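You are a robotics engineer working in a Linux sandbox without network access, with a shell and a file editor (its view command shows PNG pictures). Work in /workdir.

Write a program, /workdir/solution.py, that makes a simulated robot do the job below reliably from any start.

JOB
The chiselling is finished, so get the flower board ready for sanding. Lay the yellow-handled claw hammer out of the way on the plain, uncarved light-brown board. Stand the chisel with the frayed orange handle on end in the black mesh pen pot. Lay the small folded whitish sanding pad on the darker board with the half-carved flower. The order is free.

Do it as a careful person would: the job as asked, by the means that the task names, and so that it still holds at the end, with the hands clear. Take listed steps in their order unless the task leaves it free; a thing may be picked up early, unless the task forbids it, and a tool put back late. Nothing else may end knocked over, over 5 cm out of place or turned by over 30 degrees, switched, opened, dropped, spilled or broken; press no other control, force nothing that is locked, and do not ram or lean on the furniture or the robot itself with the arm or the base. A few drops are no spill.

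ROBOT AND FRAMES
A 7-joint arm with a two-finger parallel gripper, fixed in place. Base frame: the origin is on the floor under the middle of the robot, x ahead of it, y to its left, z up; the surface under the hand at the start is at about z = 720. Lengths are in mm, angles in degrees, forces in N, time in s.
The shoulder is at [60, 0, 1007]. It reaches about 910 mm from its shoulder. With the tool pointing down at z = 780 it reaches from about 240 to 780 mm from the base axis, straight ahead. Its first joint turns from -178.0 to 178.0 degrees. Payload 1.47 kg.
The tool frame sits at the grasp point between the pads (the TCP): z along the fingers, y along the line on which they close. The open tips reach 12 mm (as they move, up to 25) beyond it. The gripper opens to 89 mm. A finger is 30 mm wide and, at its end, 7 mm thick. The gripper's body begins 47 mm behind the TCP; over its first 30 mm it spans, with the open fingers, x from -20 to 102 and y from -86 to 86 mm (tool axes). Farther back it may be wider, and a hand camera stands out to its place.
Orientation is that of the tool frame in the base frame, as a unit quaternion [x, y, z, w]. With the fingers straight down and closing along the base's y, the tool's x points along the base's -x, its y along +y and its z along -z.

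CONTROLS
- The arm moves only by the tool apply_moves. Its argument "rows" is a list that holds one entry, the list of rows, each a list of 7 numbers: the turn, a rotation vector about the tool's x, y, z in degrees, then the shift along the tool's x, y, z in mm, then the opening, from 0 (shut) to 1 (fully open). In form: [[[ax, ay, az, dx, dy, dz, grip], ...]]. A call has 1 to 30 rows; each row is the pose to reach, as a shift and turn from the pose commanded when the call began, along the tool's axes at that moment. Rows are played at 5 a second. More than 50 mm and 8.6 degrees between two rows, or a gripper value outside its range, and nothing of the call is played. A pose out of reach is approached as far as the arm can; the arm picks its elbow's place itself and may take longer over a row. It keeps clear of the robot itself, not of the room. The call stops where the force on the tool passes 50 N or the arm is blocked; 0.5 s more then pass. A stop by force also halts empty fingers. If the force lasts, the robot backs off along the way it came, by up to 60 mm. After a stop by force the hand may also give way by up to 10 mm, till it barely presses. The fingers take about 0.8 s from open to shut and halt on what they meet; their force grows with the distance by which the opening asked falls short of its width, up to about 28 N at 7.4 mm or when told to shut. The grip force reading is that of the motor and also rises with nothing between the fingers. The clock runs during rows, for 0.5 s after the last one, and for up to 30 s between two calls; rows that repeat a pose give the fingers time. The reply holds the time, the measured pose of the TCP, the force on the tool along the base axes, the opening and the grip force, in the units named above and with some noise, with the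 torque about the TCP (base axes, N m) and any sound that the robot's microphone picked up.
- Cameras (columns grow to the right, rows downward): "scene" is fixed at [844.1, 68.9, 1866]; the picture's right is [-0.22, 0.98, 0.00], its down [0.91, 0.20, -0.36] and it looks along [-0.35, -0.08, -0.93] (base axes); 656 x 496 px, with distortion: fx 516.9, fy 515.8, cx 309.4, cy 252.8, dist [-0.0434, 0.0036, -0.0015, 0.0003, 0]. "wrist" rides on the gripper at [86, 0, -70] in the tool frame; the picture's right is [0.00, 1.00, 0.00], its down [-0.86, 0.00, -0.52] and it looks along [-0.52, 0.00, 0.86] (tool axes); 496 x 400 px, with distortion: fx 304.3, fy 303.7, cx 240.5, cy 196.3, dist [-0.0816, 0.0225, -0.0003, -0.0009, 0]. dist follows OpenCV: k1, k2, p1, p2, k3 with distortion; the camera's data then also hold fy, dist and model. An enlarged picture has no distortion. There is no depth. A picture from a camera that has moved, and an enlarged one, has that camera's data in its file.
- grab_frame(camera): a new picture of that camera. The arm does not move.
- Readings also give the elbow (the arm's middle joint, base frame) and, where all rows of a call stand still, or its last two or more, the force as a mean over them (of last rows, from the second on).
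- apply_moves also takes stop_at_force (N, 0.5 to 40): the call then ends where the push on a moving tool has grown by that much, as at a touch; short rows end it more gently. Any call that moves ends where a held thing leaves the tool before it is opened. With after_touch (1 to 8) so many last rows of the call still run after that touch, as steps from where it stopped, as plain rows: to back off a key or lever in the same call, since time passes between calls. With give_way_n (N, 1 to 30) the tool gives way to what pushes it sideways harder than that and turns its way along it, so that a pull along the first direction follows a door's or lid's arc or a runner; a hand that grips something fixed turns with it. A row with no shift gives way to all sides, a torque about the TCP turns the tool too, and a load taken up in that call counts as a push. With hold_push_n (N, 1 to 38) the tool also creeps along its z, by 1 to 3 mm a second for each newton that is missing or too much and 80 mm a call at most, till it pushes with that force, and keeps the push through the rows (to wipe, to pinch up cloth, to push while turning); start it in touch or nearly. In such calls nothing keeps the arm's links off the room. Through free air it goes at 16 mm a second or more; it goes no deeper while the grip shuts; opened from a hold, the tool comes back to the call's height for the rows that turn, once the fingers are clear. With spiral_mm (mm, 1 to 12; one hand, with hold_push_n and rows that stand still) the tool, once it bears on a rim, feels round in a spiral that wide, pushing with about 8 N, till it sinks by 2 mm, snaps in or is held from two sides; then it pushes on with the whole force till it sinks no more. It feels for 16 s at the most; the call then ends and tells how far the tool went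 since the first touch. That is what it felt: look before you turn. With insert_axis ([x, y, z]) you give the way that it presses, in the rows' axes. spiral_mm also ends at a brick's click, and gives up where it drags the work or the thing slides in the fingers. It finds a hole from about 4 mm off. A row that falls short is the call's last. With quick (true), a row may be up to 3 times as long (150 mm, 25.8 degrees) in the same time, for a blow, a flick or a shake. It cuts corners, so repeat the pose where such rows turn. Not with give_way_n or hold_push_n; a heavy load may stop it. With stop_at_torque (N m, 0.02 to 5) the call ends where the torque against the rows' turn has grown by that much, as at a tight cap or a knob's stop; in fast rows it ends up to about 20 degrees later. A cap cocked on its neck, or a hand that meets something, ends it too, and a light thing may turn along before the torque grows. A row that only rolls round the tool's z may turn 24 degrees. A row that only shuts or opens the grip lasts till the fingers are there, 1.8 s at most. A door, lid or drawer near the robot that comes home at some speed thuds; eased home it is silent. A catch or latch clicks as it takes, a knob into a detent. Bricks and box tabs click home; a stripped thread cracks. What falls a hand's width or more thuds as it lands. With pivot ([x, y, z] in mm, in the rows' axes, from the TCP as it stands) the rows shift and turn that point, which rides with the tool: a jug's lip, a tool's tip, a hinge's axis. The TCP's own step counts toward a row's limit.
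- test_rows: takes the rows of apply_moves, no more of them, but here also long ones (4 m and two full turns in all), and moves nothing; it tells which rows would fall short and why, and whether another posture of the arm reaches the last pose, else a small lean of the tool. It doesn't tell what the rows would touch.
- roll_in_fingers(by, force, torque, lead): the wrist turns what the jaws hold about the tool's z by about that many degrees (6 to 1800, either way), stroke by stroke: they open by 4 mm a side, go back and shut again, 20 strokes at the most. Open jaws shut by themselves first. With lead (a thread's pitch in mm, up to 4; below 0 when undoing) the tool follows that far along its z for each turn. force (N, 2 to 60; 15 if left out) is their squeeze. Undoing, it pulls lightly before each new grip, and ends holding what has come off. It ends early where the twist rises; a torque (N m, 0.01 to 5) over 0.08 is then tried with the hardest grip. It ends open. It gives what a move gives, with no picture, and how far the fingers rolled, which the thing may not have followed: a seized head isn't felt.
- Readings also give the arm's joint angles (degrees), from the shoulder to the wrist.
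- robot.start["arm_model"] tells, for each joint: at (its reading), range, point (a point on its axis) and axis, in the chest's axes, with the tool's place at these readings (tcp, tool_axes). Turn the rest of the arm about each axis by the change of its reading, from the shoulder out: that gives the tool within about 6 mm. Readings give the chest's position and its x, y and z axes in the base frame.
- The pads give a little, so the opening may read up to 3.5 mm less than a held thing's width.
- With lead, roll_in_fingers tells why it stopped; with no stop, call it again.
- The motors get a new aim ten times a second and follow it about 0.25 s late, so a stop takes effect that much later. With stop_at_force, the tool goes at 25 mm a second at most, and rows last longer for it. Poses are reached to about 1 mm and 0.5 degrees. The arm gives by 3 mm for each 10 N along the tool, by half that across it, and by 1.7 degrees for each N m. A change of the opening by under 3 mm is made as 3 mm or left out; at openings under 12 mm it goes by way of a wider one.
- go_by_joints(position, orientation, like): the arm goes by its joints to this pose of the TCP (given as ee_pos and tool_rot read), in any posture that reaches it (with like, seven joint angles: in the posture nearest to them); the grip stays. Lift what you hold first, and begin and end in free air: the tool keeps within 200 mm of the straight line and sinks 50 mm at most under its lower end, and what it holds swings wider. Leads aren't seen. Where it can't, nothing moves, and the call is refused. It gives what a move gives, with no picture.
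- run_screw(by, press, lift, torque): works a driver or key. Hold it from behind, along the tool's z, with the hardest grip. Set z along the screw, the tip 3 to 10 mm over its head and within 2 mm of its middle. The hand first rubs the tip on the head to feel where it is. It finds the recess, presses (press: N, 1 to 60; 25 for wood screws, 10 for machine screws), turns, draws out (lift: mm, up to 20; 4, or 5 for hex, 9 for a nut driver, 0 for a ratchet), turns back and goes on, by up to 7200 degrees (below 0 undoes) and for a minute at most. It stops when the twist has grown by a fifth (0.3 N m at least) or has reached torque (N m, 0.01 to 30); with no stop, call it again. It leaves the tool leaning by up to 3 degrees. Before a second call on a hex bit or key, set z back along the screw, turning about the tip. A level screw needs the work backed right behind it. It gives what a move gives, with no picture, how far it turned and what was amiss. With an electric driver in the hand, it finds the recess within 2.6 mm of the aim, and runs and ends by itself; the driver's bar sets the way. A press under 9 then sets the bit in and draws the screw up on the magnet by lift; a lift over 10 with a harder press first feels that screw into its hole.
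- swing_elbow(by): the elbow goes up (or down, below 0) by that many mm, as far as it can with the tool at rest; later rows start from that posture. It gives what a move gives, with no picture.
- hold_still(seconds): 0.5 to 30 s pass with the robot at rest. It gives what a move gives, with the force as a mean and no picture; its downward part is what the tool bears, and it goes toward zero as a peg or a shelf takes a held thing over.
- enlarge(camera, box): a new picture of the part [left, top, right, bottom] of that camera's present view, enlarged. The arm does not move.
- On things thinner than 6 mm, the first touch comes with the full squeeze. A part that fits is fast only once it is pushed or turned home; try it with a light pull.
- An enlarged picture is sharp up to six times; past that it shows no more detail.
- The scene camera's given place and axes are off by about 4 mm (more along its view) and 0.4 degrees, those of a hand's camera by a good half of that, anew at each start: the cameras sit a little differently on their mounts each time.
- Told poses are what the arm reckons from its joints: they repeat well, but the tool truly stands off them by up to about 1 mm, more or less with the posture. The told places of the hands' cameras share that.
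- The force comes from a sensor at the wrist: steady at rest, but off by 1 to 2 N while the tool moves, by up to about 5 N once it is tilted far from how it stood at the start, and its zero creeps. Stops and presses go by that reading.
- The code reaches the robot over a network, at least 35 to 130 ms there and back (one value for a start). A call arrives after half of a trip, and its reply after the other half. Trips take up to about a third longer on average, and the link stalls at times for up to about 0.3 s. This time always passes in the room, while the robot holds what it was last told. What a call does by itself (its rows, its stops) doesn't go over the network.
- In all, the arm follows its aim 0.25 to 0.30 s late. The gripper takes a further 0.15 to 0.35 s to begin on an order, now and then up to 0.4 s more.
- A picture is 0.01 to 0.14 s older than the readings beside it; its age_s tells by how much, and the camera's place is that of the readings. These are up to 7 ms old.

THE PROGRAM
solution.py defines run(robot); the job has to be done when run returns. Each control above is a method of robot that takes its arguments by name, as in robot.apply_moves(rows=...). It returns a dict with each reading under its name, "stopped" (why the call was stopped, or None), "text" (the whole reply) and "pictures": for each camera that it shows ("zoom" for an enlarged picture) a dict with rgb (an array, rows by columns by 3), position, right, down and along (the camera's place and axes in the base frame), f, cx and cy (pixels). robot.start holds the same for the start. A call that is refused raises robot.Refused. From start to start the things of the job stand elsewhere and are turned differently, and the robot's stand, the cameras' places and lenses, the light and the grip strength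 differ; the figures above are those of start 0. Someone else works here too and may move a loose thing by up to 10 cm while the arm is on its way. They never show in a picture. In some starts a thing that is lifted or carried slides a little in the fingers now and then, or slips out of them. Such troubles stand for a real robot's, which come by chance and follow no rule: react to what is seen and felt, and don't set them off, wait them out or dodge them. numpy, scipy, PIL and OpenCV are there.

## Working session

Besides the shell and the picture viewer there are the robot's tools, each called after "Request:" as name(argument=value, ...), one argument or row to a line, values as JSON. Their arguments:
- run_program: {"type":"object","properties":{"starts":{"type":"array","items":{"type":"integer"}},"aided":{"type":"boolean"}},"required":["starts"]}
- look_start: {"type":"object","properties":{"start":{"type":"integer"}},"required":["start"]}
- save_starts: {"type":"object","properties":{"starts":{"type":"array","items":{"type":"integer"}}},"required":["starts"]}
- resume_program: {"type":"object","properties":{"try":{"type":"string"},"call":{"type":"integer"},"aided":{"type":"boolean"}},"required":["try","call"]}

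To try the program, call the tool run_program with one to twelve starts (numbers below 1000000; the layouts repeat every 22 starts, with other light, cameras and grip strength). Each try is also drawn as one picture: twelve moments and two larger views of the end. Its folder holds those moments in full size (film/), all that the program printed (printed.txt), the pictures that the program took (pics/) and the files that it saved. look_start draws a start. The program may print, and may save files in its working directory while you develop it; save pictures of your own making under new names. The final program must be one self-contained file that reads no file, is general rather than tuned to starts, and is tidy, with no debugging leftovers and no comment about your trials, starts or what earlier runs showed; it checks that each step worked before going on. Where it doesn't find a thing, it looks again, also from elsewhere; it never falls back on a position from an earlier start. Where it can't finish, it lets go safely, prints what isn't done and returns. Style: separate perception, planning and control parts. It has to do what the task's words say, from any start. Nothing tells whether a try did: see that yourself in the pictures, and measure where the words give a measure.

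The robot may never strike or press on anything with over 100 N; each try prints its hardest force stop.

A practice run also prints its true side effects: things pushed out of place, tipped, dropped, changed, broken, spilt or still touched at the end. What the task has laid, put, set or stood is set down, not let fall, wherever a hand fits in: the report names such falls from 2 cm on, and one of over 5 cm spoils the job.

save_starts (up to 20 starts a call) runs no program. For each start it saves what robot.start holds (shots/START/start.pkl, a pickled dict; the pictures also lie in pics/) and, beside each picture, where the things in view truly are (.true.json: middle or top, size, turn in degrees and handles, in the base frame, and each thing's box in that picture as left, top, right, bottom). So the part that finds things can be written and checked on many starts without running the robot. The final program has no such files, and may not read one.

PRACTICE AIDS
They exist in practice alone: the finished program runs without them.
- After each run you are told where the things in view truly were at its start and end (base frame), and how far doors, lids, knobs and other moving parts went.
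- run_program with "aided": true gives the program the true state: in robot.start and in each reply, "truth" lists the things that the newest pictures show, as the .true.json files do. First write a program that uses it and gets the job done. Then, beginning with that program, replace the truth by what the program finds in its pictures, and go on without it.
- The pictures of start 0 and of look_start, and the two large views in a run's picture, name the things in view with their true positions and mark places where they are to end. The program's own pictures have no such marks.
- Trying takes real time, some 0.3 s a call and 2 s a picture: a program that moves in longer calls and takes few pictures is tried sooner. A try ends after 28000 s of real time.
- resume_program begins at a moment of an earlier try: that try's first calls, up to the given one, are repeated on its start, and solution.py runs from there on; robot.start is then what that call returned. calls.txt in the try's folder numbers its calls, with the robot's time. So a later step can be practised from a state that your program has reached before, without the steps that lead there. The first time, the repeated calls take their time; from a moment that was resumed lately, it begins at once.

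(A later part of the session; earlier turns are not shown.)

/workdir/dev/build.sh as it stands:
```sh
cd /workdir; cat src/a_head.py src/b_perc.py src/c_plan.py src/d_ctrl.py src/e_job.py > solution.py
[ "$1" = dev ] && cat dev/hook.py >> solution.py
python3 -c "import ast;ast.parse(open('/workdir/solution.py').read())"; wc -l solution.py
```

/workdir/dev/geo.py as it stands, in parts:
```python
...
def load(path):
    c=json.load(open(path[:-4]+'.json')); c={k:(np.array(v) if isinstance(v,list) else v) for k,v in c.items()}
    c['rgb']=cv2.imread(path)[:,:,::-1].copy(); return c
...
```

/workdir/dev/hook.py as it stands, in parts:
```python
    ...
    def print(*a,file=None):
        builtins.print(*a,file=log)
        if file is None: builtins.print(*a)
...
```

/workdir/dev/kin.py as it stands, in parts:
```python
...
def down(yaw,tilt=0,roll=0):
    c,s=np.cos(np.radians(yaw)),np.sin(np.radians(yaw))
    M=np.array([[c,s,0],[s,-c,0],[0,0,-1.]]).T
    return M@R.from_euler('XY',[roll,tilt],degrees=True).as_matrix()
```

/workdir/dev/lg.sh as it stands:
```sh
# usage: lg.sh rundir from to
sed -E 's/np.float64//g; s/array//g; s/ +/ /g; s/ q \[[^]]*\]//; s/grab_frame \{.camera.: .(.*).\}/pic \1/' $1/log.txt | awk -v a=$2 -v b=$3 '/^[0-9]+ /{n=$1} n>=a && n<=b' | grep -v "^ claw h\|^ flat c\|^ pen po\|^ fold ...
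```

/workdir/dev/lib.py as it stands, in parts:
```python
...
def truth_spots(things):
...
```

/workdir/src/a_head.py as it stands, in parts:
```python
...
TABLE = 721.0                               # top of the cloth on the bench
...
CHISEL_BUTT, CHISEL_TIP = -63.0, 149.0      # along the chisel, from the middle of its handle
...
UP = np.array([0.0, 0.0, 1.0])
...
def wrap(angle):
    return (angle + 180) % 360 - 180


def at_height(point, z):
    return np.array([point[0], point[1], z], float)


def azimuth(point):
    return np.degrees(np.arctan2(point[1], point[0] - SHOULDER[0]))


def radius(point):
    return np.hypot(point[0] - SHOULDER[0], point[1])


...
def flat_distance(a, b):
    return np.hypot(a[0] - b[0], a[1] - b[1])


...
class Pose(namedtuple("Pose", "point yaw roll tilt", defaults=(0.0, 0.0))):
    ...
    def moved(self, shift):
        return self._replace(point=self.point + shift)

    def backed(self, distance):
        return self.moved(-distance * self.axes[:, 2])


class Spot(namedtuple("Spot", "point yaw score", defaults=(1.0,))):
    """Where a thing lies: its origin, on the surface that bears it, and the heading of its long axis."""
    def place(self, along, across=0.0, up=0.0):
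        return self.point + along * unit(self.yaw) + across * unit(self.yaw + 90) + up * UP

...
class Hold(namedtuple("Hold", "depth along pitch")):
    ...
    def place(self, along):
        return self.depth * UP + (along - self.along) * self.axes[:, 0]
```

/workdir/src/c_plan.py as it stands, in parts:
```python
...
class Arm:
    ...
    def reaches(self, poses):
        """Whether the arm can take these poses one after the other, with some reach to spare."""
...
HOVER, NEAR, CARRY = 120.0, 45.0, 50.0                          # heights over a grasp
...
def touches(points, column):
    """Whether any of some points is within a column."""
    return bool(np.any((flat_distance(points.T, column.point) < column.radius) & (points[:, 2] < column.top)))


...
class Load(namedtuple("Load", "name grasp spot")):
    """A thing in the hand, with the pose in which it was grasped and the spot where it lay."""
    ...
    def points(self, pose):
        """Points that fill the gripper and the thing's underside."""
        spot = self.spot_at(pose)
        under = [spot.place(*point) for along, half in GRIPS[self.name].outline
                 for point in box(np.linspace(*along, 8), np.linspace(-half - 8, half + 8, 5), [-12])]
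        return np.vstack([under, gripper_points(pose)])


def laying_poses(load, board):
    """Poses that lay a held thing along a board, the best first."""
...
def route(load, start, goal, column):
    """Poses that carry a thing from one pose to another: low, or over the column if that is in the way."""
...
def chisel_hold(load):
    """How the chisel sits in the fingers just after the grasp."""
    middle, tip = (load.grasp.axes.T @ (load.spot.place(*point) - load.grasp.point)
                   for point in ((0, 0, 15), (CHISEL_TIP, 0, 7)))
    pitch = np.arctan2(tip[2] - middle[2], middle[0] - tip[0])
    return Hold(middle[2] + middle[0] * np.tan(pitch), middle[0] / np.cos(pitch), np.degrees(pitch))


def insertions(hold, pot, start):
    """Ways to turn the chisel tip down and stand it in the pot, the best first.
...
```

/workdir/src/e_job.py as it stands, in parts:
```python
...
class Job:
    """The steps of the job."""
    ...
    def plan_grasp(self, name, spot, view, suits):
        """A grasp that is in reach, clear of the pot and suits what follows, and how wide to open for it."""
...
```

```bash
cd /workdir && cat > dev/plancheck.py <<'EOF'
import sys,json,pickle,time
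exec(open('dev/lib.py').read()); exec(open('src/d_ctrl.py').read()); exec(open('src/e_job.py').read())
for s in range(22):
    st=pickle.load(open(f'shots/{s}/start.pkl','rb')); T=truth_spots(json.load(open(f'shots/{s}/pics/000_scene.true.json'))['things'])
    S={k:Spot(at_height(v[0],TABLE),v[1]) for k,v in T.items()}
    class Rb: start=st
    J=Job(Rb); J.spots=S; arm=J.arm; out=f'{s:2d}'; t0=time.time()
    for name,board in [('hammer','plain board'),('pad','flower board')]:
        J.chisel_stands=name=='pad'
        lp=lambda load: next((p for p in laying_poses(load,S[board]) if not touches(load.points(p),J.column) and arm.reaches([p.moved(CARRY*UP),p])),None)
        try:
            g,o=J.plan_grasp(name,S[name],None,lambda load: lp(load) is not None); L=Load(name,g,S[name]); p=lp(L)
            r=route(L,g.moved(CARRY*UP),p.moved(33*UP),J.column)
            out+=f' | {name} z{g.point[2]:.0f} rel{wrap(g.yaw-azimuth(g.point)):.0f} {g.roll} {g.tilt} -> r{radius(p.point):.0f} rel{wrap(p.yaw-azimuth(p.point)):.0f} off{flat_distance(p.point,S[board].point):.0f} z{r[0].point[2]:.0f} {arm.reaches(r)*1}'
        except Trouble as e: out+=f' | {name} {e}'
    J.chisel_stands=False
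    g,o=J.plan_grasp('chisel',S['chisel'],None,lambda load:True); L=Load('chisel',g,S['chisel']); h=chisel_hold(L)
    out+=f' | chisel z{g.point[2]:.0f} {g.roll} {g.tilt} tip{h.place(CHISEL_TIP).round()}'
    for k,w in enumerate(insertions(h,S['pot'],g)):
        ok=arm.reaches([*w,w.down.backed(90)]); out+=f' {int(ok)}'
    w=next(insertions(h,S['pot'],g)); r=route(L,g.moved(CARRY*UP),w.level,J.column)
    out+=f' z{r[0].point[2]:.0f}'
    print(out,'%.1f'%(time.time()-t0))
EOF
python3 dev/plancheck.py; nproc
```

```text
 0 | hammer z749 rel15 0 0 -> r534 rel-26 off71 z799 1 | pad z750 rel-55 0 0 -> r320 rel-81 off0 z800 1 | chisel z748 0 0 tip[-140.    0.   20.] 1 1 1 1 z806 0.1
 1 | hammer z749 rel7 0 0 -> r699 rel-30 off71 z799 1 | pad z750 rel-65 0 0 -> r429 rel-58 off0 z800 1 | chisel z748 0 0 tip[-140.    0.   20.] 1 1 1 1 z806 0.1
 2 | hammer z749 rel11 0 0 -> r659 rel-25 off71 z799 1 | pad z750 rel-63 0 0 -> r473 rel-62 off0 z800 1 | chisel z751 5 5 tip[-140.    0.   11.] 1 1 1 0 z806 0.1
 3 | hammer z749 rel3 0 0 -> r707 rel-32 off71 z799 1 | pad z750 rel-71 0 0 -> r505 rel-82 off0 z800 1 | chisel z748 0 0 tip[-140.    0.   20.] 1 1 1 1 z806 0.1
 4 | hammer z749 rel7 0 0 -> r662 rel-24 off71 z799 1 | pad z750 rel-65 0 0 -> r400 rel-67 off0 z800 1 | chisel z748 0 0 tip[-140.    0.   20.] 1 1 1 1 z806 0.1
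 5 | hammer z749 rel10 0 0 -> r631 rel-13 off71 z799 1 | pad z750 rel-59 0 0 -> r369 rel-72 off0 z800 1 | chisel z748 0 0 tip[-140.    0.   20.] 1 1 1 1 z806 0.1
 6 | hammer z749 rel2 0 0 -> r586 rel-32 off71 z799 1 | pad z750 rel-70 0 0 -> r397 rel-91 off0 z800 1 | chisel z748 0 0 tip[-140.    0.   20.] 1 1 1 1 z806 0.1
 7 | hammer z749 rel11 0 0 -> r659 rel-25 off71 z799 1 | pad z750 rel-63 0 0 -> r452 rel-67 off0 z800 1 | chisel z751 5 5 tip[-140.    0.   11.] 1 1 1 1 z806 0.1
 8 | hammer z749 rel7 0 0 -> r655 rel-29 off71 z799 1 | pad z750 rel-65 0 0 -> r372 rel-88 off0 z800 1 | chisel z748 0 0 tip[-140.    0.   20.] 1 1 1 0 z806 0.1
 9 | hammer z749 rel7 0 0 -> r681 rel-29 off71 z799 1 | pad z750 rel-67 0 0 -> r433 rel-107 off0 z800 1 | chisel z748 0 0 tip[-140.    0.   20.] 1 1 1 1 z806 0.1
10 | hammer z749 rel11 0 0 -> r642 rel-25 off71 z799 1 | pad z750 rel-63 0 0 -> r528 rel-71 off0 z800 1 | chisel z751 5 5 tip[-140.    0.   11.] 1 1 1 1 z806 0.1
11 | hammer z749 rel3 0 0 -> r572 rel-35 off71 z799 1 | pad z750 rel-71 0 0 -> r435 rel-55 off0 z800 1 | chisel z748 0 0 tip[-140.    0.   20.] 1 1 1 1 z806 0.1
12 | hammer z749 rel15 0 0 -> r506 rel-37 off71 z799 1 | pad z750 rel-55 0 0 -> r302 rel-60 off0 z800 1 | chisel z748 0 0 tip[-140.    0.   20.] 1 1 1 1 z806 0.1
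13 | hammer z749 rel7 0 0 -> r569 rel-33 off71 z799 1 | pad z750 rel-65 0 0 -> r467 rel-75 off0 z800 1 | chisel z748 0 0 tip[-140.    0.   20.] 1 1 1 1 z806 0.1
14 | hammer z749 rel2 0 0 -> r665 rel-35 off71 z799 1 | pad z750 rel-70 0 0 -> r456 rel-81 off0 z800 1 | chisel z748 0 0 tip[-140.    0.   20.] 1 1 1 1 z806 0.1
15 | hammer z749 rel7 0 0 -> r638 rel-31 off71 z799 1 | pad z750 rel-65 0 0 -> r420 rel-79 off0 z800 1 | chisel z748 0 0 tip[-140.    0.   20.] 1 1 1 1 z806 0.1
16 | hammer z749 rel3 0 0 -> r707 rel-32 off71 z799 1 | pad z750 rel-71 0 0 -> r505 rel-82 off0 z800 1 | chisel z748 0 0 tip[-140.    0.   20.] 1 1 1 0 z806 0.1
17 | hammer z749 rel10 0 0 -> r545 rel-24 off71 z799 1 | pad z750 rel-59 0 0 -> r415 rel-67 off0 z800 1 | chisel z748 0 0 tip[-140.    0.   20.] 1 1 1 1 z806 0.1
18 | hammer z749 rel7 0 0 -> r626 rel-21 off71 z799 1 | pad z750 rel-67 0 0 -> r439 rel-84 off0 z800 1 | chisel z748 0 0 tip[-140.    0.   20.] 1 1 1 1 z806 0.1
19 | hammer z749 rel7 0 0 -> r638 rel-31 off71 z799 1 | pad z750 rel-65 0 0 -> r355 rel-95 off0 z800 1 | chisel z748 0 0 tip[-140.    0.   20.] 1 1 1 1 z806 0.1
20 | hammer z749 rel7 0 0 -> r609 rel-36 off71 z799 1 | pad z750 rel-67 0 0 -> r458 rel-88 off0 z800 1 | chisel z748 0 0 tip[-140.    0.   20.] 1 1 1 1 z806 0.1
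21 | hammer z749 rel7 0 0 -> r501 rel-32 off71 z799 1 | pad z750 rel-65 0 0 -> r404 rel-79 off0 z800 1 | chisel z748 0 0 tip[-140.    0.   20.] 1 1 1 1 z806 0.1
2
```

```bash
cd /workdir && bash dev/build.sh dev
```

```text
1083 solution.py
```

Request:
run_program(
  starts=[0,2],
  aided=true,
)

```text
start 0: the program ran to its end; ended at 229 s after 110 calls; force stops 0; side effects: pen pot was pushed out of place; picture: runs/018_start0/film.png
truly, at the start (base frame, mm): claw hammer middle [697.0, -9.0, 734.0], turned 102.0 degrees; practice blank middle [611.0, 235.0, 729.0], turned -180.0 degrees; flat chisel with the frayed handle middle [576.0, -375.0, 734.0], turned 100.0 degrees; pen pot middle [327.0, 280.0, 769.0], turned 133.0 degrees; folded sanding pad middle [588.0, -269.0, 724.0]; half-carved flower board middle [375.0, -57.0, 729.0], turned -91.0 degrees; pink table cover middle [492.0, -275.0, 699.0], its own corners [[868.0, -553.0, 595.0], [868.0, 120.0, 720.0], [247.0, 108.0, 595.0], [215.0, -582.0, 559.0]], 76% lying open
truly, at the end (base frame, mm): claw hammer middle [625.0, 240.0, 751.0], turned 90.0 degrees; practice blank middle [611.0, 235.0, 729.0], turned -180.0 degrees; flat chisel with the frayed handle middle [438.0, 266.0, 829.0], turned -145.0 degrees; pen pot middle [418.0, 246.0, 769.0], turned 107.0 degrees; folded sanding pad middle [373.0, -42.0, 742.0]; half-carved flower board middle [374.0, -57.0, 729.0], turned -92.0 degrees
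chisel: it slipped out of the fingers
done

start 2: the program ran to its end; ended at 319 s after 173 calls; force stops 0; side effects: chisel on the floor; pen pot was pushed out of place; picture: runs/018_start2/film.png
truly, at the start (base frame, mm): claw hammer middle [570.0, 557.0, 734.0], turned 147.0 degrees; practice blank middle [337.0, 669.0, 729.0], turned -135.0 degrees; flat chisel with the frayed handle middle [744.0, 213.0, 734.0], turned 145.0 degrees; pen pot middle [351.0, 390.0, 769.0], turned -134.0 degrees; folded sanding pad middle [677.0, 296.0, 724.0]; half-carved flower board middle [518.0, 117.0, 729.0], turned -48.0 degrees; pink table cover middle [613.0, 224.0, 699.0], its own corners [[1075.0, 293.0, 595.0], [600.0, 769.0, 720.0], [169.0, 321.0, 595.0], [628.0, -188.0, 559.0]], 76% lying open; wrapped sweet middle [579.0, 441.0, 726.0], turned -175.0 degrees
truly, at the end (base frame, mm): claw hammer middle [344.0, 686.0, 751.0], turned 135.0 degrees; practice blank middle [337.0, 669.0, 729.0], turned -135.0 degrees; flat chisel with the frayed handle middle [-79.0, -249.0, 12.0], turned -6.0 degrees; pen pot middle [460.0, 361.0, 769.0], turned -169.0 degrees; folded sanding pad middle [506.0, 132.0, 742.0]; half-carved flower board middle [518.0, 117.0, 729.0], turned -48.0 degrees
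chisel: the chisel is nowhere to be seen
chisel: the chisel is nowhere to be seen
chisel: the chisel is nowhere to be seen
chisel: the chisel is nowhere to be seen
chisel: the chisel is nowhere to be seen
not done: the chisel is not at the pot
```

View /workdir/runs/018_start0/film.png

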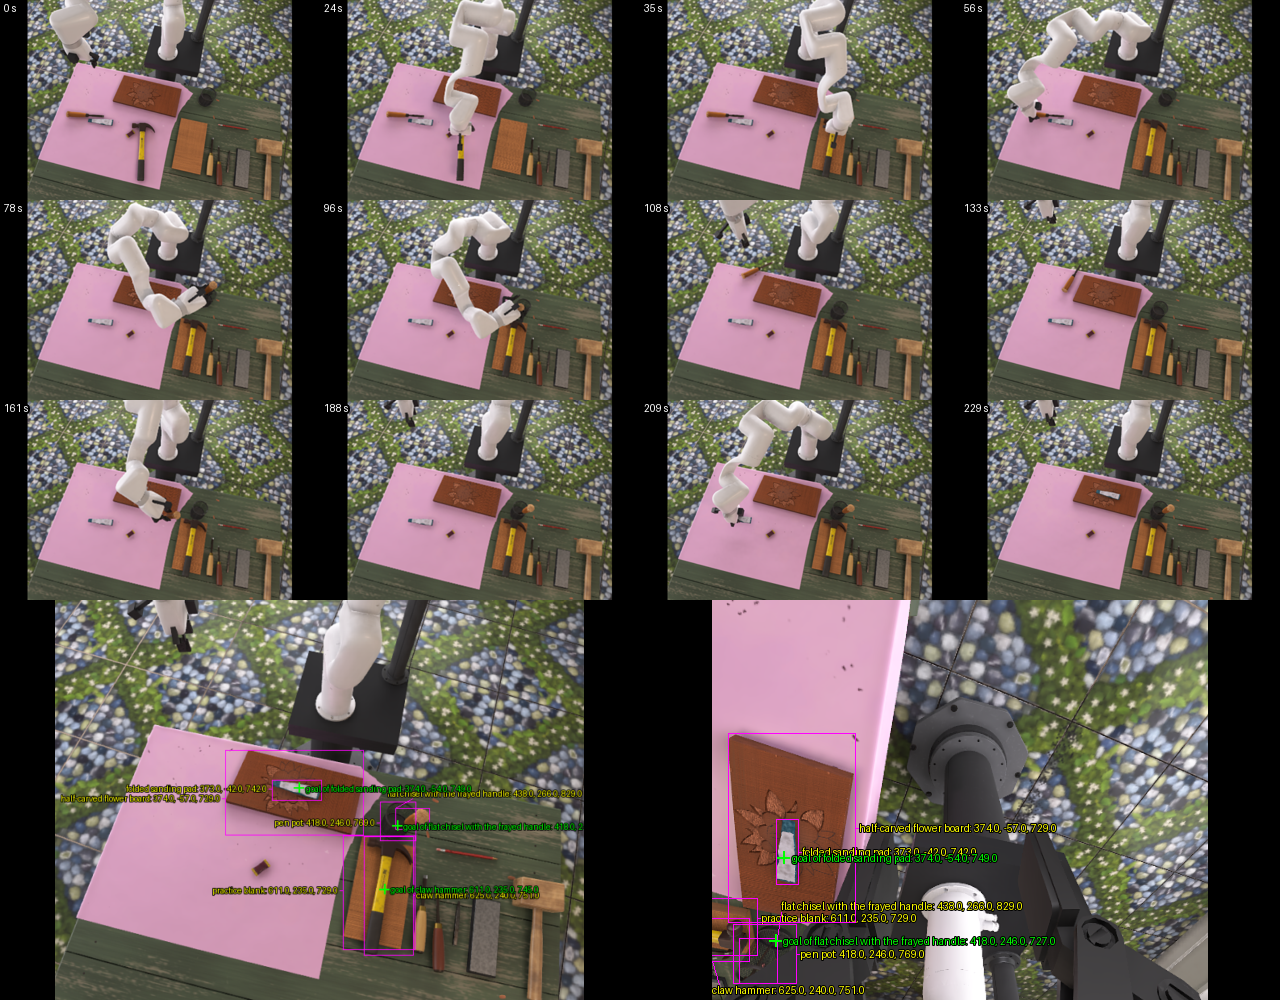

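```bash
cd /workdir && bash dev/lg.sh runs/018_start0 0 200
```

```text
 wrist_camera_error [1.1 2.1 0.2]
1 go_by t 3.6 [163.5, -385.7, 1060.5] o -75 -0 0 F [-0.4, 0.1, -0.2] T [0.0, -0.06, -0.01] w 88.8 0.1 
2 pic scene
 find ('hammer', (([670.9, -27.7, 721. ]), 11.9, 0.99))
 find ('chisel', (([ 583.6, -428.8, 721. ]), 99.9, 0.97))
 find ('pad', (([ 590.3, -291.1, 721. ]), 97.8, 0.96))
 find ('pot', (([326.5, 273.1, 721. ]), 0.0, 0.9))
 find ('plain board', (([612. , 227.5, 721. ]), -0.1, 1.0))
 find ('flower board', (([374.5, -63. , 721. ]), 86.6, 1.0))
 standing_chisel (([-20., 1., 1.]), 26, 0.11)
3 go_by t 11.4 [578.8, -37.8, 1059.9] o 12 0 0 F [0.1, -0.6, -0.6] T [0.09, 0.01, 0.0] w 88.8 0.1 
4 apply 8 t 14.5 [612.9, -39.7, 869.9] o 12 0 0 F [-0.2, 0.2, -0.4] T [-0.02, -0.03, 0.0] w 46.4 0.0 
5 pic wrist
 find ('hammer', (([669.5, -20.7, 721. ]), 11.2, 0.98))
6 apply 3 t 16.0 [611.7, -32.1, 793.0] o 11 -0 -0 F [0.5, -0.3, 0.1] T [0.05, 0.07, 0.0] w 46.4 0.1 
7 pic wrist
 find ('hammer', (([670.1, -20.6, 721. ]), 11.4, 0.92))
8 apply 2 t 17.3 [611.8, -32.9, 783.8] o 11 0 -0 F [-0.3, -0.3, -0.1] T [0.04, -0.06, -0.01] w 46.4 0.0 
9 apply 12 5 t 20.3 [612.2, -32.3, 748.7] o 11 0 0 F [0.3, -0.1, -0.4] T [0.03, 0.04, 0.0] w 46.4 0.1 
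10 apply 3 t 22.1 [612.4, -32.3, 749.7] o 11 0 0 F [0.2, -0.2, -0.5] T [0.2, 0.09, 0.12] w 27.5 28.6 
11 apply 8 t 24.3 [612.9, -32.1, 799.2] o 11 0 0 F [0.1, -0.2, -6.6] T [0.04, 0.0, 0.0] w 27.5 27.7 
12 pic scene
 find ('plain board', (([610.6, 234.5, 721. ]), -0.2, 1.0))
 find ('pot', (([325.1, 280.1, 721. ]), 0.0, 0.9))
13 apply 18 t 29.0 [540.4, 235.5, 799.1] o -0 0 0 F [0.0, -0.5, -6.3] T [0.09, -0.03, -0.02] w 27.5 28.5 
14 pic scene
 has_moved ('plain board', False)
15 apply 2 t 30.1 [539.2, 233.9, 788.6] o 0 0 0 F [0.1, -0.3, -6.4] T [0.06, 0.0, 0.0] w 27.5 28.1 
16 apply 19 10 t 34.6 [540.4, 235.1, 770.2] o -0 0 0 F [1.8, -0.7, 1.0] T [0.14, -0.02, 0.05] w 27.9 28.1 
17 apply 2 t 37.1 [538.9, 235.1, 770.5] o -0 0 0 F [0.2, -0.4, -0.2] T [0.06, 0.02, -0.01] w 49.6 0.1 
18 apply 7 t 39.1 [539.1, 234.9, 812.5] o -0 0 0 F [-0.3, 0.0, -0.2] T [0.0, -0.04, -0.01] w 49.6 0.1 
19 apply 10 t 41.8 [526.9, 229.7, 1059.5] o -0 0 0 F [-0.5, -0.4, -0.2] T [0.07, -0.08, -0.01] w 49.6 0.1 
20 go_by t 44.5 [162.8, -385.9, 1060.6] o -75 -0 0 F [-0.1, -0.4, -0.1] T [0.05, -0.01, -0.01] w 49.6 0.0 
21 pic scene
 find ('hammer', (([592.6, 235.6, 721. ]), -0.9, 0.96))
 find ('chisel', (([ 582.4, -421.8, 721. ]), 100.1, 0.97))
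 find ('pad', (([ 588.8, -284.2, 721. ]), 97.8, 0.96))
 find ('pot', (([324.8, 280. , 721. ]), 0.0, 0.9))
 find ('plain board', (([612. , 234.5, 721. ]), -0.2, 0.8))
 find ('flower board', (([374.5, -56. , 721. ]), 86.8, 1.0))
 standing_chisel (([-18., -1., 1.]), 26, 0.11)
22 go_by t 50.5 [468.6, -322.5, 1060.5] o -80 0 -0 F [-0.1, -0.3, 0.0] T [0.04, -0.02, -0.01] w 49.6 0.1 
23 apply 9 t 52.9 [576.6, -411.9, 868.8] o -80 -0 0 F [-0.6, -0.2, -0.1] T [0.02, -0.1, 0.0] w 49.6 0.0 
24 pic wrist
 find ('chisel', (([ 583.2, -418.6, 721. ]), 100.4, 0.93))
25 apply 3 t 54.5 [580.4, -408.7, 793.3] o -80 -0 0 F [0.0, -0.1, 0.1] T [0.02, 0.0, 0.0] w 49.6 0.1 
26 pic wrist
 find ('chisel', (([ 583.1, -419.6, 721. ]), 100.5, 0.92))
27 apply 2 t 55.8 [582.1, -410.4, 783.1] o -79 0 0 F [0.5, -0.2, 0.4] T [0.06, 0.04, 0.02] w 49.6 0.2 
28 apply 12 5 t 58.8 [581.0, -410.8, 748.2] o -79 0 0 F [-0.1, 0.0, 0.0] T [0.0, -0.01, 0.0] w 49.6 0.2 
29 apply 3 t 60.6 [581.0, -410.7, 748.2] o -79 0 0 F [-0.1, 0.2, -0.1] T [-0.02, -0.05, -0.01] w 29.6 27.8 
30 apply 8 t 63.0 [581.0, -410.8, 798.5] o -79 -0 -0 F [0.2, 0.0, -1.0] T [-0.01, 0.02, -0.01] w 29.6 28.3 
31 apply 17 t 67.0 [613.4, -209.2, 802.0] o -3 0 0 F [-0.1, 0.0, -1.4] T [0.0, -0.03, -0.01] w 29.6 27.3 
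32 apply 17 t 71.1 [579.6, -28.3, 805.3] o 72 -0 -0 F [0.1, -0.1, -1.3] T [0.03, 0.01, 0.0] w 29.6 28.2 
33 apply 15 t 74.7 [476.3, 142.7, 931.3] o 94 0 50 F [0.7, 0.4, -1.5] T [0.01, 0.07, 0.05] w 29.6 27.6 
34 pic wrist
 held_chisel (([12.7, 9.2, 3. ]), ([12.7, 9.4, 6.3]))
 find ('pot', (([323.1, 282.4, 721. ]), 0.0, 0.8))
35 apply 12 t 77.9 [395.9, 233.6, 982.7] o 137 8 84 F [0.6, 0.4, -1.2] T [-0.01, 0.02, 0.06] w 29.6 28.0 
36 apply 5 t 79.5 [341.8, 283.7, 983.9] o 137 8 83 F [0.1, 0.7, -0.9] T [-0.04, -0.02, 0.04] w 29.6 28.1 
37 pic scene
 find ('pot', None)
38 apply 20 4 t 84.3 [352.7, 296.2, 886.7] o 137 8 84 F [0.3, 0.5, -1.1] T [-0.01, 0.02, 0.04] w 29.6 28.3 
39 apply 18 2 t 88.5 [352.9, 296.0, 869.5] o 137 8 84 F [0.2, 0.8, -1.2] T [0.0, 0.02, 0.07] w 29.6 27.8 
40 apply 18 2 t 90.3 [352.7, 295.9, 865.8] o 137 8 84 F [0.3, 0.1, 0.5] T [-0.06, 0.04, 0.03] w 29.6 27.4 stopped in row 6: the force on the tool changed by as much as wa
41 pic wrist
42 pic scene
43 apply 7 t 93.3 [352.7, 295.8, 865.4] o 137 8 84 F [0.4, 0.3, -0.2] T [-0.03, 0.02, 0.02] w 70.3 0.2 
44 apply 12 t 96.3 [418.8, 235.7, 875.0] o 137 8 84 F [0.0, 0.6, -0.5] T [-0.02, 0.02, 0.03] w 70.3 0.1 
45 pic wrist
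 standing_chisel (([0., 0., 1.]), 16, 0.0)
46 apply 7 t 98.4 [419.2, 235.9, 1060.2] o 137 8 84 F [0.1, 1.1, -1.4] T [0.03, 0.09, 0.07] w 70.3 0.1 
47 go_by t 101.8 [163.3, -386.4, 1061.1] o -75 0 -0 F [-0.5, -0.4, -0.5] T [0.06, -0.08, -0.01] w 70.3 0.1 ['heard']
48 pic scene
 find ('hammer', (([591.1, 238. , 721. ]), -0.8, 0.97))
 find ('chisel', (([ 277.9, -305.2, 721. ]), 134.0, 0.95))
 find ('pad', (([ 586.9, -282.5, 721. ]), 97.8, 0.96))
 find ('pot', (([415. , 247.8, 721. ]), 0.0, 0.85))
 find ('plain board', (([607.5, 236. , 721. ]), -0.1, 0.81))
 find ('flower board', (([370., -54., 721.]), 86.6, 1.0))
 standing_chisel (([ 18., -23., 1.]), 30, 0.02)
49 go_by t 108.4 [271.7, -298.6, 1060.5] o -46 0 0 F [0.3, -0.3, -0.8] T [0.05, 0.04, 0.0] w 70.3 0.1 
50 apply 8 t 110.8 [270.6, -299.1, 867.6] o -46 -0 -0 F [0.0, -0.1, -0.2] T [0.02, 0.0, -0.01] w 48.3 0.1 
51 pic wrist
 find ('chisel', (([ 275.8, -311.9, 721. ]), 136.9, 0.87))
52 apply 3 t 112.5 [277.5, -310.3, 793.3] o -43 0 0 F [-0.2, -0.1, -0.6] T [0.03, -0.03, 0.0] w 43.3 0.0 
53 pic wrist
 find ('chisel', (([ 276. , -312.2, 721. ]), 132.5, 0.88))
54 apply 2 t 114.0 [277.4, -311.6, 783.8] o -48 -0 -0 F [0.0, -0.2, -0.4] T [0.04, 0.0, 0.0] w 43.3 0.1 
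55 apply 12 5 t 117.1 [276.8, -311.3, 747.9] o -48 0 0 F [-0.3, -0.1, -0.3] T [0.02, -0.03, 0.0] w 43.3 0.1 
56 apply 3 t 119.7 [277.4, -309.9, 747.9] o -47 0 0 F [-0.5, -0.3, 0.0] T [0.02, -0.04, 0.0] w 29.6 27.7 
57 apply 8 t 121.9 [277.2, -310.4, 798.5] o -48 0 0 F [-0.2, -0.1, -1.5] T [0.0, -0.05, -0.01] w 29.6 28.2 
58 apply 23 t 124.5 [395.9, -275.7, 800.4] o -5 0 -0 F [-0.5, 0.2, 0.0] T [-0.02, -0.08, 0.0] w 0.0 20.7 stopped in row 10: the held thing left the tool; the commanded po
chisel: it slipped out of the fingers
59 apply 1 t 125.7 [396.0, -275.8, 800.7] o -5 0 -0 F [-0.6, -0.1, -0.3] T [0.02, -0.09, -0.01] w 12.0 0.1 
60 apply 9 t 128.1 [396.0, -276.2, 870.9] o -5 -0 0 F [-0.5, 0.2, -0.5] T [-0.02, -0.07, -0.01] w 12.0 0.0 
61 apply 8 t 130.3 [396.0, -275.7, 1059.7] o -5 0 -0 F [0.2, 0.0, -0.3] T [0.0, 0.02, 0.0] w 12.0 0.0 
62 go_by t 132.6 [164.4, -385.8, 1060.1] o -75 0 -0 F [-0.6, 0.0, -0.5] T [0.01, -0.09, 0.0] w 12.0 0.2 
63 pic scene
 find ('hammer', (([588.8, 231.2, 721. ]), -0.6, 0.97))
 find ('chisel', (([ 346.2, -307.1, 721. ]), 168.1, 0.96))
 find ('pad', (([ 584.7, -289.1, 721. ]), 97.6, 0.95))
 find ('pot', (([412.8, 240.8, 721. ]), 0.0, 0.85))
 find ('plain board', (([614., 229., 721.]), -179.9, 0.82))
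 find ('flower board', (([368.5, -60.5, 721. ]), 86.6, 1.0))
 standing_chisel (([ 13., -23., 1.]), 29, 0.02)
64 go_by t 139.5 [336.5, -305.3, 1059.9] o -12 -0 0 F [-0.5, 0.4, -0.3] T [-0.05, -0.08, 0.0] w 12.0 0.1 
65 apply 8 t 141.9 [337.3, -305.0, 868.2] o -12 0 -0 F [-0.4, 0.0, -0.7] T [0.0, -0.06, -0.01] w 48.1 0.1 
66 pic wrist
 find ('chisel', (([ 350.8, -302.5, 721. ]), 168.0, 0.95))
67 apply 3 t 143.5 [341.8, -300.9, 793.0] o -12 0 -0 F [-0.6, 0.3, -0.2] T [-0.03, -0.08, 0.0] w 48.1 0.0 
68 pic wrist
 find ('chisel', (([ 351.4, -303. , 721. ]), 168.2, 0.94))
69 apply 2 t 145.6 [342.7, -300.7, 784.5] o -12 0 -0 F [-0.2, -0.2, -0.2] T [0.03, -0.03, 0.0] w 48.1 0.2 
70 apply 13 5 t 148.8 [342.5, -300.7, 747.7] o -11 -0 0 F [-0.3, -0.3, -0.6] T [0.05, -0.05, 0.0] w 48.1 0.1 
71 apply 3 t 150.6 [342.5, -300.7, 747.7] o -11 -0 0 F [-0.1, -0.2, -0.3] T [0.05, -0.04, 0.0] w 29.2 28.3 
72 apply 8 t 152.8 [342.4, -301.4, 798.0] o -11 -0 0 F [-0.7, -0.2, -1.5] T [0.03, -0.12, -0.02] w 29.2 28.0 
73 apply 18 t 157.1 [561.0, -139.3, 806.4] o 59 0 0 F [-0.3, 0.2, -1.5] T [-0.02, -0.06, -0.01] w 29.2 27.9 
74 apply 16 t 160.9 [533.4, 76.7, 930.4] o 82 -0 50 F [0.1, 0.2, -1.4] T [0.03, 0.0, -0.01] w 29.2 27.5 
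75 pic wrist
 held_chisel (([12.2, 9.2, 3. ]), ([12.2, 11.2, 8. ]))
 find ('pot', (([414.8, 248.4, 721. ]), 0.0, 0.84))
76 apply 12 t 164.1 [476.3, 185.1, 981.9] o 125 8 82 F [0.6, 1.0, -1.2] T [0.0, 0.04, 0.12] w 29.2 27.7 
77 apply 5 t 165.7 [431.9, 245.7, 982.2] o 125 8 82 F [0.3, 0.8, -1.4] T [0.01, 0.04, 0.06] w 29.2 28.1 
78 pic scene
 find ('pot', None)
79 apply 20 4 t 170.4 [446.9, 256.5, 885.0] o 125 8 82 F [0.3, 0.8, -1.2] T [-0.01, 0.02, 0.08] w 29.2 27.9 
80 apply 18 2 t 174.7 [446.4, 255.7, 867.7] o 125 8 82 F [0.1, 0.8, -1.5] T [0.03, 0.04, 0.04] w 29.2 28.7 
81 apply 18 2 t 176.2 [446.4, 255.9, 865.5] o 125 8 82 F [0.1, 0.6, 0.0] T [0.01, 0.05, 0.03] w 29.2 28.4 stopped in row 5: the force on the tool changed by as much as wa
82 pic wrist
83 pic scene
84 apply 7 t 179.8 [446.3, 255.9, 865.5] o 125 8 82 F [0.1, 0.6, -0.4] T [0.03, 0.04, 0.02] w 70.3 0.0 
85 apply 12 t 182.8 [499.4, 183.3, 877.3] o 125 8 82 F [0.4, 1.1, -0.3] T [0.01, 0.05, 0.1] w 70.3 0.0 
86 pic wrist
 standing_chisel (([ 0., 13., 1.]), 11, 1.0)
87 apply 7 t 184.9 [498.6, 183.7, 1060.6] o 125 8 82 F [0.5, 0.6, -0.5] T [0.04, 0.06, 0.07] w 70.3 0.1 
88 go_by t 188.1 [163.4, -386.4, 1060.3] o -75 0 -0 F [-0.1, -0.1, -0.3] T [0.02, -0.03, -0.01] w 70.3 0.0 
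89 pic scene
 find ('hammer', (([590.9, 238.9, 721. ]), -0.6, 0.97))
 find ('chisel', None)
 find ('pad', (([ 586.8, -281.2, 721. ]), 97.8, 0.96))
 find ('pot', (([414.8, 247.8, 721. ]), 0.0, 0.83))
 find ('plain board', (([616. , 236.5, 721. ]), 0.1, 0.82))
 find ('flower board', (([370., -53., 721.]), 86.6, 1.0))
 standing_chisel (([6., 9., 1.]), 11, 0.98)
90 go_by t 195.4 [517.9, -246.0, 1060.3] o -82 0 -0 F [-0.4, 0.0, -0.6] T [0.0, -0.06, 0.0] w 70.3 0.0 
91 apply 8 t 198.4 [586.7, -280.9, 870.1] o -82 0 -0 F [-0.1, -0.1, -0.2] T [0.01, -0.02, 0.0] w 47.7 0.1 
92 pic wrist
 find ('pad', (([ 588.7, -284.1, 721. ]), 97.0, 0.97))
93 apply 3 t 200.0 [588.8, -284.2, 794.9] o -83 -0 0 F [-0.1, -0.5, -0.4] T [0.08, -0.02, 0.0] w 47.7 0.0 
94 pic wrist
 find ('pad', (([ 588.9, -284.1, 721. ]), 96.9, 0.99))
95 apply 2 t 201.3 [588.8, -284.1, 783.5] o -83 -0 -0 F [-0.1, -0.4, -0.4] T [0.06, -0.02, -0.01] w 47.2 0.0 
96 apply 12 5 t 204.3 [589.4, -283.5, 750.4] o -83 0 -0 F [-0.6, -0.5, -0.6] T [0.09, -0.09, 0.0] w 47.2 0.1 
97 apply 3 t 206.5 [589.5, -283.4, 751.2] o -83 0 -0 F [-0.5, -0.4, -0.1] T [0.06, -0.07, 0.0] w 26.5 4.7 
98 apply 8 t 208.7 [589.0, -284.1, 800.9] o -83 0 -0 F [-0.6, -0.2, -0.9] T [0.03, -0.09, -0.01] w 26.0 4.8 
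99 pic scene
 find ('flower board', (([371.4, -56.4, 721. ]), 86.9, 1.0))
 find ('pot', (([417. , 244.7, 721. ]), 0.0, 0.84))
100 apply 20 t 213.7 [371.4, -55.4, 800.3] o -93 0 -0 F [-0.5, -0.7, -1.2] T [0.11, -0.07, 0.0] w 26.0 4.7 
101 pic scene
 has_moved ('flower board', False)
102 apply 2 t 214.7 [372.4, -56.0, 790.2] o -94 0 -0 F [-0.4, -0.4, -1.0] T [0.06, -0.06, 0.0] w 26.0 4.4 
103 apply 19 5 t 219.2 [372.3, -56.5, 768.9] o -93 0 -0 F [-0.4, -0.3, 1.2] T [0.06, 0.03, 0.01] w 26.5 5.5 
104 apply 2 t 221.0 [372.4, -56.2, 768.0] o -93 0 -0 F [-0.2, -0.4, -0.3] T [0.06, -0.04, -0.01] w 51.2 0.1 
105 apply 3 t 222.2 [372.4, -56.5, 776.3] o -93 0 -0 F [-0.4, -0.3, -0.6] T [0.04, -0.06, -0.01] w 51.2 0.1 
106 pic wrist
 find ('pad', (([371.3, -57.4, 738. ]), 86.8, 0.99))
107 apply 7 t 224.4 [372.5, -56.3, 821.8] o -93 0 -0 F [-0.5, -0.5, -0.9] T [0.08, -0.07, -0.01] w 51.2 0.1 
108 apply 9 t 226.8 [373.1, -55.1, 1059.4] o -93 0 -0 F [-0.3, 0.1, -0.8] T [-0.01, -0.06, 0.0] w 51.2 0.0 
109 go_by t 229.4 [162.8, -386.5, 1060.2] o -75 -0 -0 F [-0.1, -0.4, -0.6] T [0.07, -0.02, 0.0] w 51.2 0.1 
110 pic scene
 find ('hammer', (([592.2, 235.8, 721. ]), -1.0, 0.96))
 find ('chisel', None)
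 find ('pad', (([364.8, -58.8, 721. ]), 87.8, 0.99))
 find ('pot', (([416.9, 244.6, 721. ]), 0.0, 0.84))
 find ('plain board', (([610., 234., 721.]), -0.2, 0.81))
 find ('flower board', (([372., -56., 721.]), 86.6, 1.0))
 standing_chisel (([6., 9., 1.]), 11, 0.98)
done
```

```bash
cd /workdir && ls runs/018_start0/pics runs/018_start0/film runs/018_start2/pics | tr '\n' ' '; cat dev/mont.py; bash dev/lg.sh runs/018_start2 20 75
```

```text
runs/018_start0/film: 00_0s.png 01_24s.png 02_35s.png 03_56s.png 04_78s.png 05_96s.png 06_108s.png 07_133s.png 08_161s.png 09_188s.png 10_209s.png 11_229s.png  runs/018_start0/pics: 000_scene.json 000_scene.png 000_wrist.json 000_wrist.png 002_scene.json 002_scene.png 006_wrist.json 006_wrist.png 008_wrist.json 008_wrist.png 015_scene.json 015_scene.png 017_scene.json 017_scene.png 026_scene.json 026_scene.png 030_wrist.json 030_wrist.png 032_wrist.json 032_wrist.png 043_wrist.json 043_wrist.png 047_scene.json 047_scene.png 052_wrist.json 052_wrist.png 053_scene.json 053_scene.png 057_wrist.json 057_wrist.png 061_scene.json 061_scene.png 065_wrist.json 065_wrist.png 067_wrist.json 067_wrist.png 080_scene.json 080_scene.png 084_wrist.json 084_wrist.png 086_wrist.json 086_wrist.png 095_wrist.json 095_wrist.png 098_scene.json 098_scene.png 103_wrist.json 103_wrist.png 104_scene.json 104_scene.png 107_wrist.json 107_wrist.png 111_scene.json 111_scene.png 115_wrist.json 115_wrist.png 117_wrist.json 117_wrist.png 122_scene.json 122_scene.png 124_scene.json 124_scene.png 129_wrist.json 129_wrist.png 134_scene.json 134_scene.png  runs/018_start2/pics: 000_scene.json 000_scene.png 000_wrist.json 000_wrist.png 002_scene.json 002_scene.png 006_wrist.json 006_wrist.png 008_wrist.json 008_wrist.png 015_scene.json 015_scene.png 017_scene.json 017_scene.png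 027_scene.json 027_scene.png 031_wrist.json 031_wrist.png 034_wrist.json 034_wrist.png 043_wrist.json 043_wrist.png 047_scene.json 047_scene.png 052_wrist.json 052_wrist.png 053_scene.json 053_scene.png 057_wrist.json 057_wrist.png 061_scene.json 061_scene.png 063_scene.json 063_scene.png 065_wrist.json 065_wrist.png 067_wrist.json 067_wrist.png 070_wrist.json 070_wrist.png 072_wrist.json 072_wrist.png 075_wrist.json 075_wrist.png 077_wrist.json 077_wrist.png 079_wrist.json 079_wrist.png 082_wrist.json 082_wrist.png 085_scene.json 085_scene.png 087_scene.json 087_scene.png 089_wrist.json 089_wrist.png 091_wrist.json 091_wrist.png 094_wrist.json 094_wrist.png 096_wrist.json 096_wrist.png 098_wrist.json 098_wrist.png 101_wrist.json 101_wrist.png 103_wrist.json 103_wrist.png 105_wrist.json 105_wrist.png 109_scene.json 109_scene.png 111_scene.json 111_scene.png 113_wrist.json 113_wrist.png 115_wrist.json 115_wrist.png 117_wrist.json 117_wrist.png 120_wrist.json 120_wrist.png 122_wrist.json 122_wrist.png 124_wrist.json 124_wrist.png 126_wrist.json 126_wrist.png 129_wrist.json 129_wrist.png 132_scene.json 132_scene.png 134_scene.json 134_scene.png 136_wrist.json 136_wrist.png 138_wrist.json 138_wrist.png 140_wrist.json 140_wrist.png 142_wrist.json 142_wrist.png 145_wrist.json 145_wrist.png 147_wrist.json 147_wrist.png 149_wrist.json 149_wrist.png 151_wrist.json 151_wrist.png 155_scene.json 155_scene.png 157_scene.json 157_scene.png 159_wrist.json 159_wrist.png 161_wrist.json 161_wrist.png 163_wrist.json 163_wrist.png 165_wrist.json 165_wrist.png 168_wrist.json 168_wrist.png 170_wrist.json 170_wrist.png 172_wrist.json 172_wrist.png 174_wrist.json 174_wrist.png 177_scene.json 177_scene.png 180_wrist.json 180_wrist.png 182_wrist.json 182_wrist.png 188_scene.json 188_scene.png 190_scene.json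 190_scene.png 195_wrist.json 195_wrist.png 200_scene.json 200_scene.png import sys, cv2, numpy as np
def mont(files, cols, out, scale=1.0, labels=None):
    ims=[cv2.imread(f) if isinstance(f,str) else f for f in files]
    ims=[cv2.resize(i,None,fx=scale,fy=scale,interpolation=cv2.INTER_AREA if scale<1 else cv2.INTER_CUBIC) for i in ims]
    h=max(i.shape[0] for i in ims); w=max(i.shape[1] for i in ims)
    rows=(len(ims)+cols-1)//cols
    M=np.zeros((rows*h,cols*w,3),np.uint8)
    for k,i in enumerate(ims):
        r,c=divmod(k,cols); M[r*h:r*h+i.shape[0],c*w:c*w+i.shape[1]]=i
        if labels: cv2.putText(M,str(labels[k]),(c*w+4,r*h+18),0,0.6,(0,255,255),2)
    cv2.imwrite(out,M)
20 go_by t 46.5 [163.3, -386.2, 1060.2] o -75 0 -0 F [0.2, 0.2, -0.1] T [-0.02, 0.03, 0.0] w 50.5 0.1 
21 pic scene
 find ('hammer', (([325.8, 669.4, 721. ]), 44.5, 0.94))
 find ('chisel', (([780.8, 189.8, 721. ]), 145.6, 0.96))
 find ('pad', (([689.5, 289. , 721. ]), 142.1, 0.96))
 find ('pot', (([351.4, 393.1, 721. ]), 0.0, 0.93))
 find ('plain board', (([336., 673., 721.]), 46.6, 0.79))
 find ('flower board', (([516.5, 121.5, 721. ]), 130.2, 1.0))
 standing_chisel (([0., 0., 1.]), 16, 0.0)
22 go_by t 53.2 [561.3, 137.0, 1059.8] o -34 5 5 F [0.0, -0.1, 0.2] T [0.01, 0.0, 0.01] w 50.5 0.0 
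23 apply 10 t 56.7 [732.4, 186.7, 871.1] o -34 5 5 F [-0.1, -0.2, 0.1] T [0.03, -0.02, 0.01] w 47.2 0.1 
24 pic wrist
 find ('chisel', (([781.8, 187.6, 721. ]), 145.6, 0.95))
25 apply 3 t 58.4 [758.4, 188.7, 794.5] o -34 5 5 F [-0.1, -0.2, -0.4] T [0.03, -0.02, 0.01] w 47.2 0.0 
26 pic wrist
 find ('chisel', (([781.1, 187.1, 721. ]), 145.4, 0.93))
27 apply 2 t 60.1 [767.8, 191.1, 785.8] o -35 5 5 F [0.0, 0.3, 0.4] T [-0.05, 0.01, 0.0] w 47.2 0.1 
28 apply 12 5 t 63.2 [772.0, 192.1, 751.5] o -35 5 5 F [-0.2, 0.1, -0.4] T [-0.01, -0.04, 0.0] w 47.2 0.2 
29 apply 3 t 65.1 [771.7, 192.3, 751.2] o -35 5 5 F [-0.2, 0.5, 0.0] T [-0.1, 0.0, 0.0] w 29.7 27.4 
30 apply 8 t 67.4 [771.5, 192.3, 801.1] o -35 5 5 F [0.1, 0.1, -1.2] T [-0.02, -0.01, 0.0] w 29.7 28.1 
31 apply 27 t 73.5 [562.2, 135.7, 805.8] o 90 -0 0 F [-0.2, 0.2, -0.7] T [-0.01, -0.03, 0.0] w 29.7 27.9 
32 apply 12 t 76.6 [517.1, 267.8, 930.6] o 100 -0 50 F [-0.4, 0.1, -1.0] T [-0.01, -0.03, -0.03] w 29.7 27.7 
33 pic wrist
 held_chisel (([15.8, 9.4, -1.6]), ([15.8, 9.4, 1.4]))
 find ('pot', (([349.1, 391.1, 721. ]), 0.0, 0.79))
34 apply 13 t 80.1 [430.6, 348.1, 982.5] o 143 8 89 F [-0.6, -0.1, -1.1] T [0.0, -0.01, -0.05] w 29.7 27.6 
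35 apply 5 t 81.8 [368.8, 392.2, 982.8] o 144 8 89 F [-0.6, 0.0, -0.7] T [-0.04, -0.06, -0.05] w 29.7 27.7 
36 pic scene
 find ('pot', None)
37 apply 20 4 t 86.7 [380.2, 405.4, 885.5] o 144 8 89 F [-1.0, 0.3, -1.1] T [0.0, -0.01, -0.05] w 29.7 27.9 
38 apply 18 2 t 91.0 [379.8, 405.6, 868.0] o 144 8 89 F [-0.5, 0.1, -0.7] T [-0.04, -0.06, -0.03] w 29.7 28.2 
39 apply 18 2 t 92.9 [380.0, 406.1, 864.9] o 144 8 89 F [-0.6, 0.4, 0.6] T [-0.03, -0.01, 0.01] w 29.7 28.0 stopped in row 7: the force on the tool changed by as much as 
40 pic wrist
41 pic scene
42 apply 7 t 95.9 [380.1, 406.0, 864.5] o 144 8 88 F [-0.4, 0.6, -0.3] T [-0.01, 0.0, 0.04] w 69.7 0.0 
43 apply 12 t 99.0 [452.2, 352.7, 867.0] o 144 8 88 F [-1.0, 0.3, -0.8] T [0.03, 0.05, -0.05] w 69.7 0.0 
44 pic wrist
 standing_chisel (([-25., 25., 1.]), 34, 0.13)
45 apply 8 t 101.4 [446.3, 347.1, 1060.7] o 144 8 88 F [-0.7, 0.0, -0.7] T [-0.01, -0.02, -0.05] w 69.7 0.1 
46 go_by t 105.1 [165.0, -386.1, 1059.2] o -75 0 -0 F [-0.1, 0.2, -0.1] T [-0.02, -0.02, 0.01] w 69.7 0.1 ['heard']
47 pic scene
 find ('hammer', (([323.7, 667.6, 721. ]), 45.0, 0.94))
 find ('chisel', None)
 find ('pad', (([687.1, 286.4, 721. ]), 141.9, 0.95))
 find ('pot', (([457.8, 361.8, 721. ]), 0.0, 0.92))
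 find ('plain board', (([332.5, 671. , 721. ]), 46.0, 0.81))
 find ('flower board', (([514. , 119.5, 721. ]), 130.2, 1.0))
 standing_chisel (([-2., 36., 1.]), 35, 0.13)
48 go_by t 109.7 [-76.5, -375.1, 1059.2] o -110 0 0 F [0.3, 0.9, 0.3] T [-0.09, 0.05, 0.0] w 69.7 0.0 
49 pic scene
 find ('chisel', None)
50 go_by t 113.5 [427.3, -308.5, 1060.2] o -40 0 40 F [-0.2, 0.2, -0.3] T [-0.05, -0.05, 0.01] w 69.7 0.0 
51 pic wrist
 find ('chisel', None)
52 go_by t 115.5 [539.9, 0.4, 1060.3] o -0 -0 40 F [-0.2, -0.1, -0.5] T [0.01, -0.09, 0.02] w 69.7 0.0 
53 pic wrist
 find ('chisel', None)
54 go_by t 118.2 [428.3, 308.5, 1060.7] o 40 -0 40 F [-0.8, 0.3, -0.2] T [-0.02, -0.11, -0.05] w 69.7 0.1 
55 pic wrist
 find ('chisel', None)
56 go_by t 120.5 [143.0, 472.7, 1060.0] o 80 -0 40 F [-0.2, 0.5, -0.4] T [-0.02, -0.04, -0.02] w 69.7 0.0 
57 pic wrist
 find ('chisel', None)
58 go_by t 125.2 [428.4, -308.2, 1059.8] o -40 0 5 F [-0.2, 0.0, -0.1] T [0.01, -0.04, 0.01] w 69.7 0.0 
59 pic wrist
 find ('chisel', None)
60 go_by t 127.3 [540.5, 1.0, 1059.5] o 0 0 5 F [0.0, 0.1, 0.2] T [-0.02, -0.01, 0.0] w 69.7 0.0 
61 pic wrist
 find ('chisel', None)
62 go_by t 129.4 [427.8, 310.5, 1059.3] o 40 -0 5 F [0.2, 0.1, -0.3] T [-0.01, 0.03, 0.01] w 69.7 0.1 
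63 pic wrist
 find ('chisel', None)
64 go_by t 132.2 [143.8, 472.3, 1059.4] o 80 0 5 F [0.3, 0.2, 0.0] T [-0.03, 0.04, 0.01] w 69.7 0.0 
65 pic wrist
 find ('chisel', None)
chisel: the chisel is nowhere to be seen
66 apply 1 t 134.7 [143.5, 472.9, 1059.4] o 80 0 5 F [0.0, 0.4, 0.0] T [-0.05, 0.0, 0.0] w 81.5 0.1 
67 go_by t 138.7 [163.2, -386.6, 1060.2] o -75 -0 0 F [0.3, 0.4, -0.4] T [-0.06, 0.03, 0.0] w 81.5 0.0 
68 pic scene
 find ('hammer', (([323.7, 667.8, 721. ]), 44.8, 0.94))
 find ('chisel', None)
 find ('pad', (([687.1, 286.4, 721. ]), 141.9, 0.95))
 find ('pot', (([457.8, 361.6, 721. ]), 0.0, 0.91))
 find ('plain board', (([332.5, 671. , 721. ]), 46.0, 0.81))
 find ('flower board', (([514. , 119.5, 721. ]), 130.2, 1.0))
 standing_chisel (([-8., 34., 1.]), 35, 0.14)
69 go_by t 144.3 [-75.9, -375.7, 1060.4] o -110 -0 -0 F [-0.1, 0.2, -0.4] T [-0.03, -0.03, 0.0] w 81.5 0.0 
70 pic scene
 find ('chisel', None)
71 go_by t 148.1 [427.2, -309.1, 1060.1] o -40 0 40 F [-0.2, 0.0, -0.4] T [-0.03, -0.06, 0.02] w 81.5 0.1 
72 pic wrist
 find ('chisel', None)
73 go_by t 150.8 [540.5, -0.8, 1060.0] o -0 0 40 F [-0.2, 0.0, -0.4] T [-0.02, -0.06, 0.01] w 81.5 0.0 
74 pic wrist
 find ('chisel', None)
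75 go_by t 152.7 [427.1, 308.2, 1060.2] o 40 -0 40 F [-0.6, 0.9, -0.8] T [-0.06, -0.12, -0.06] w 81.5 0.0 
```

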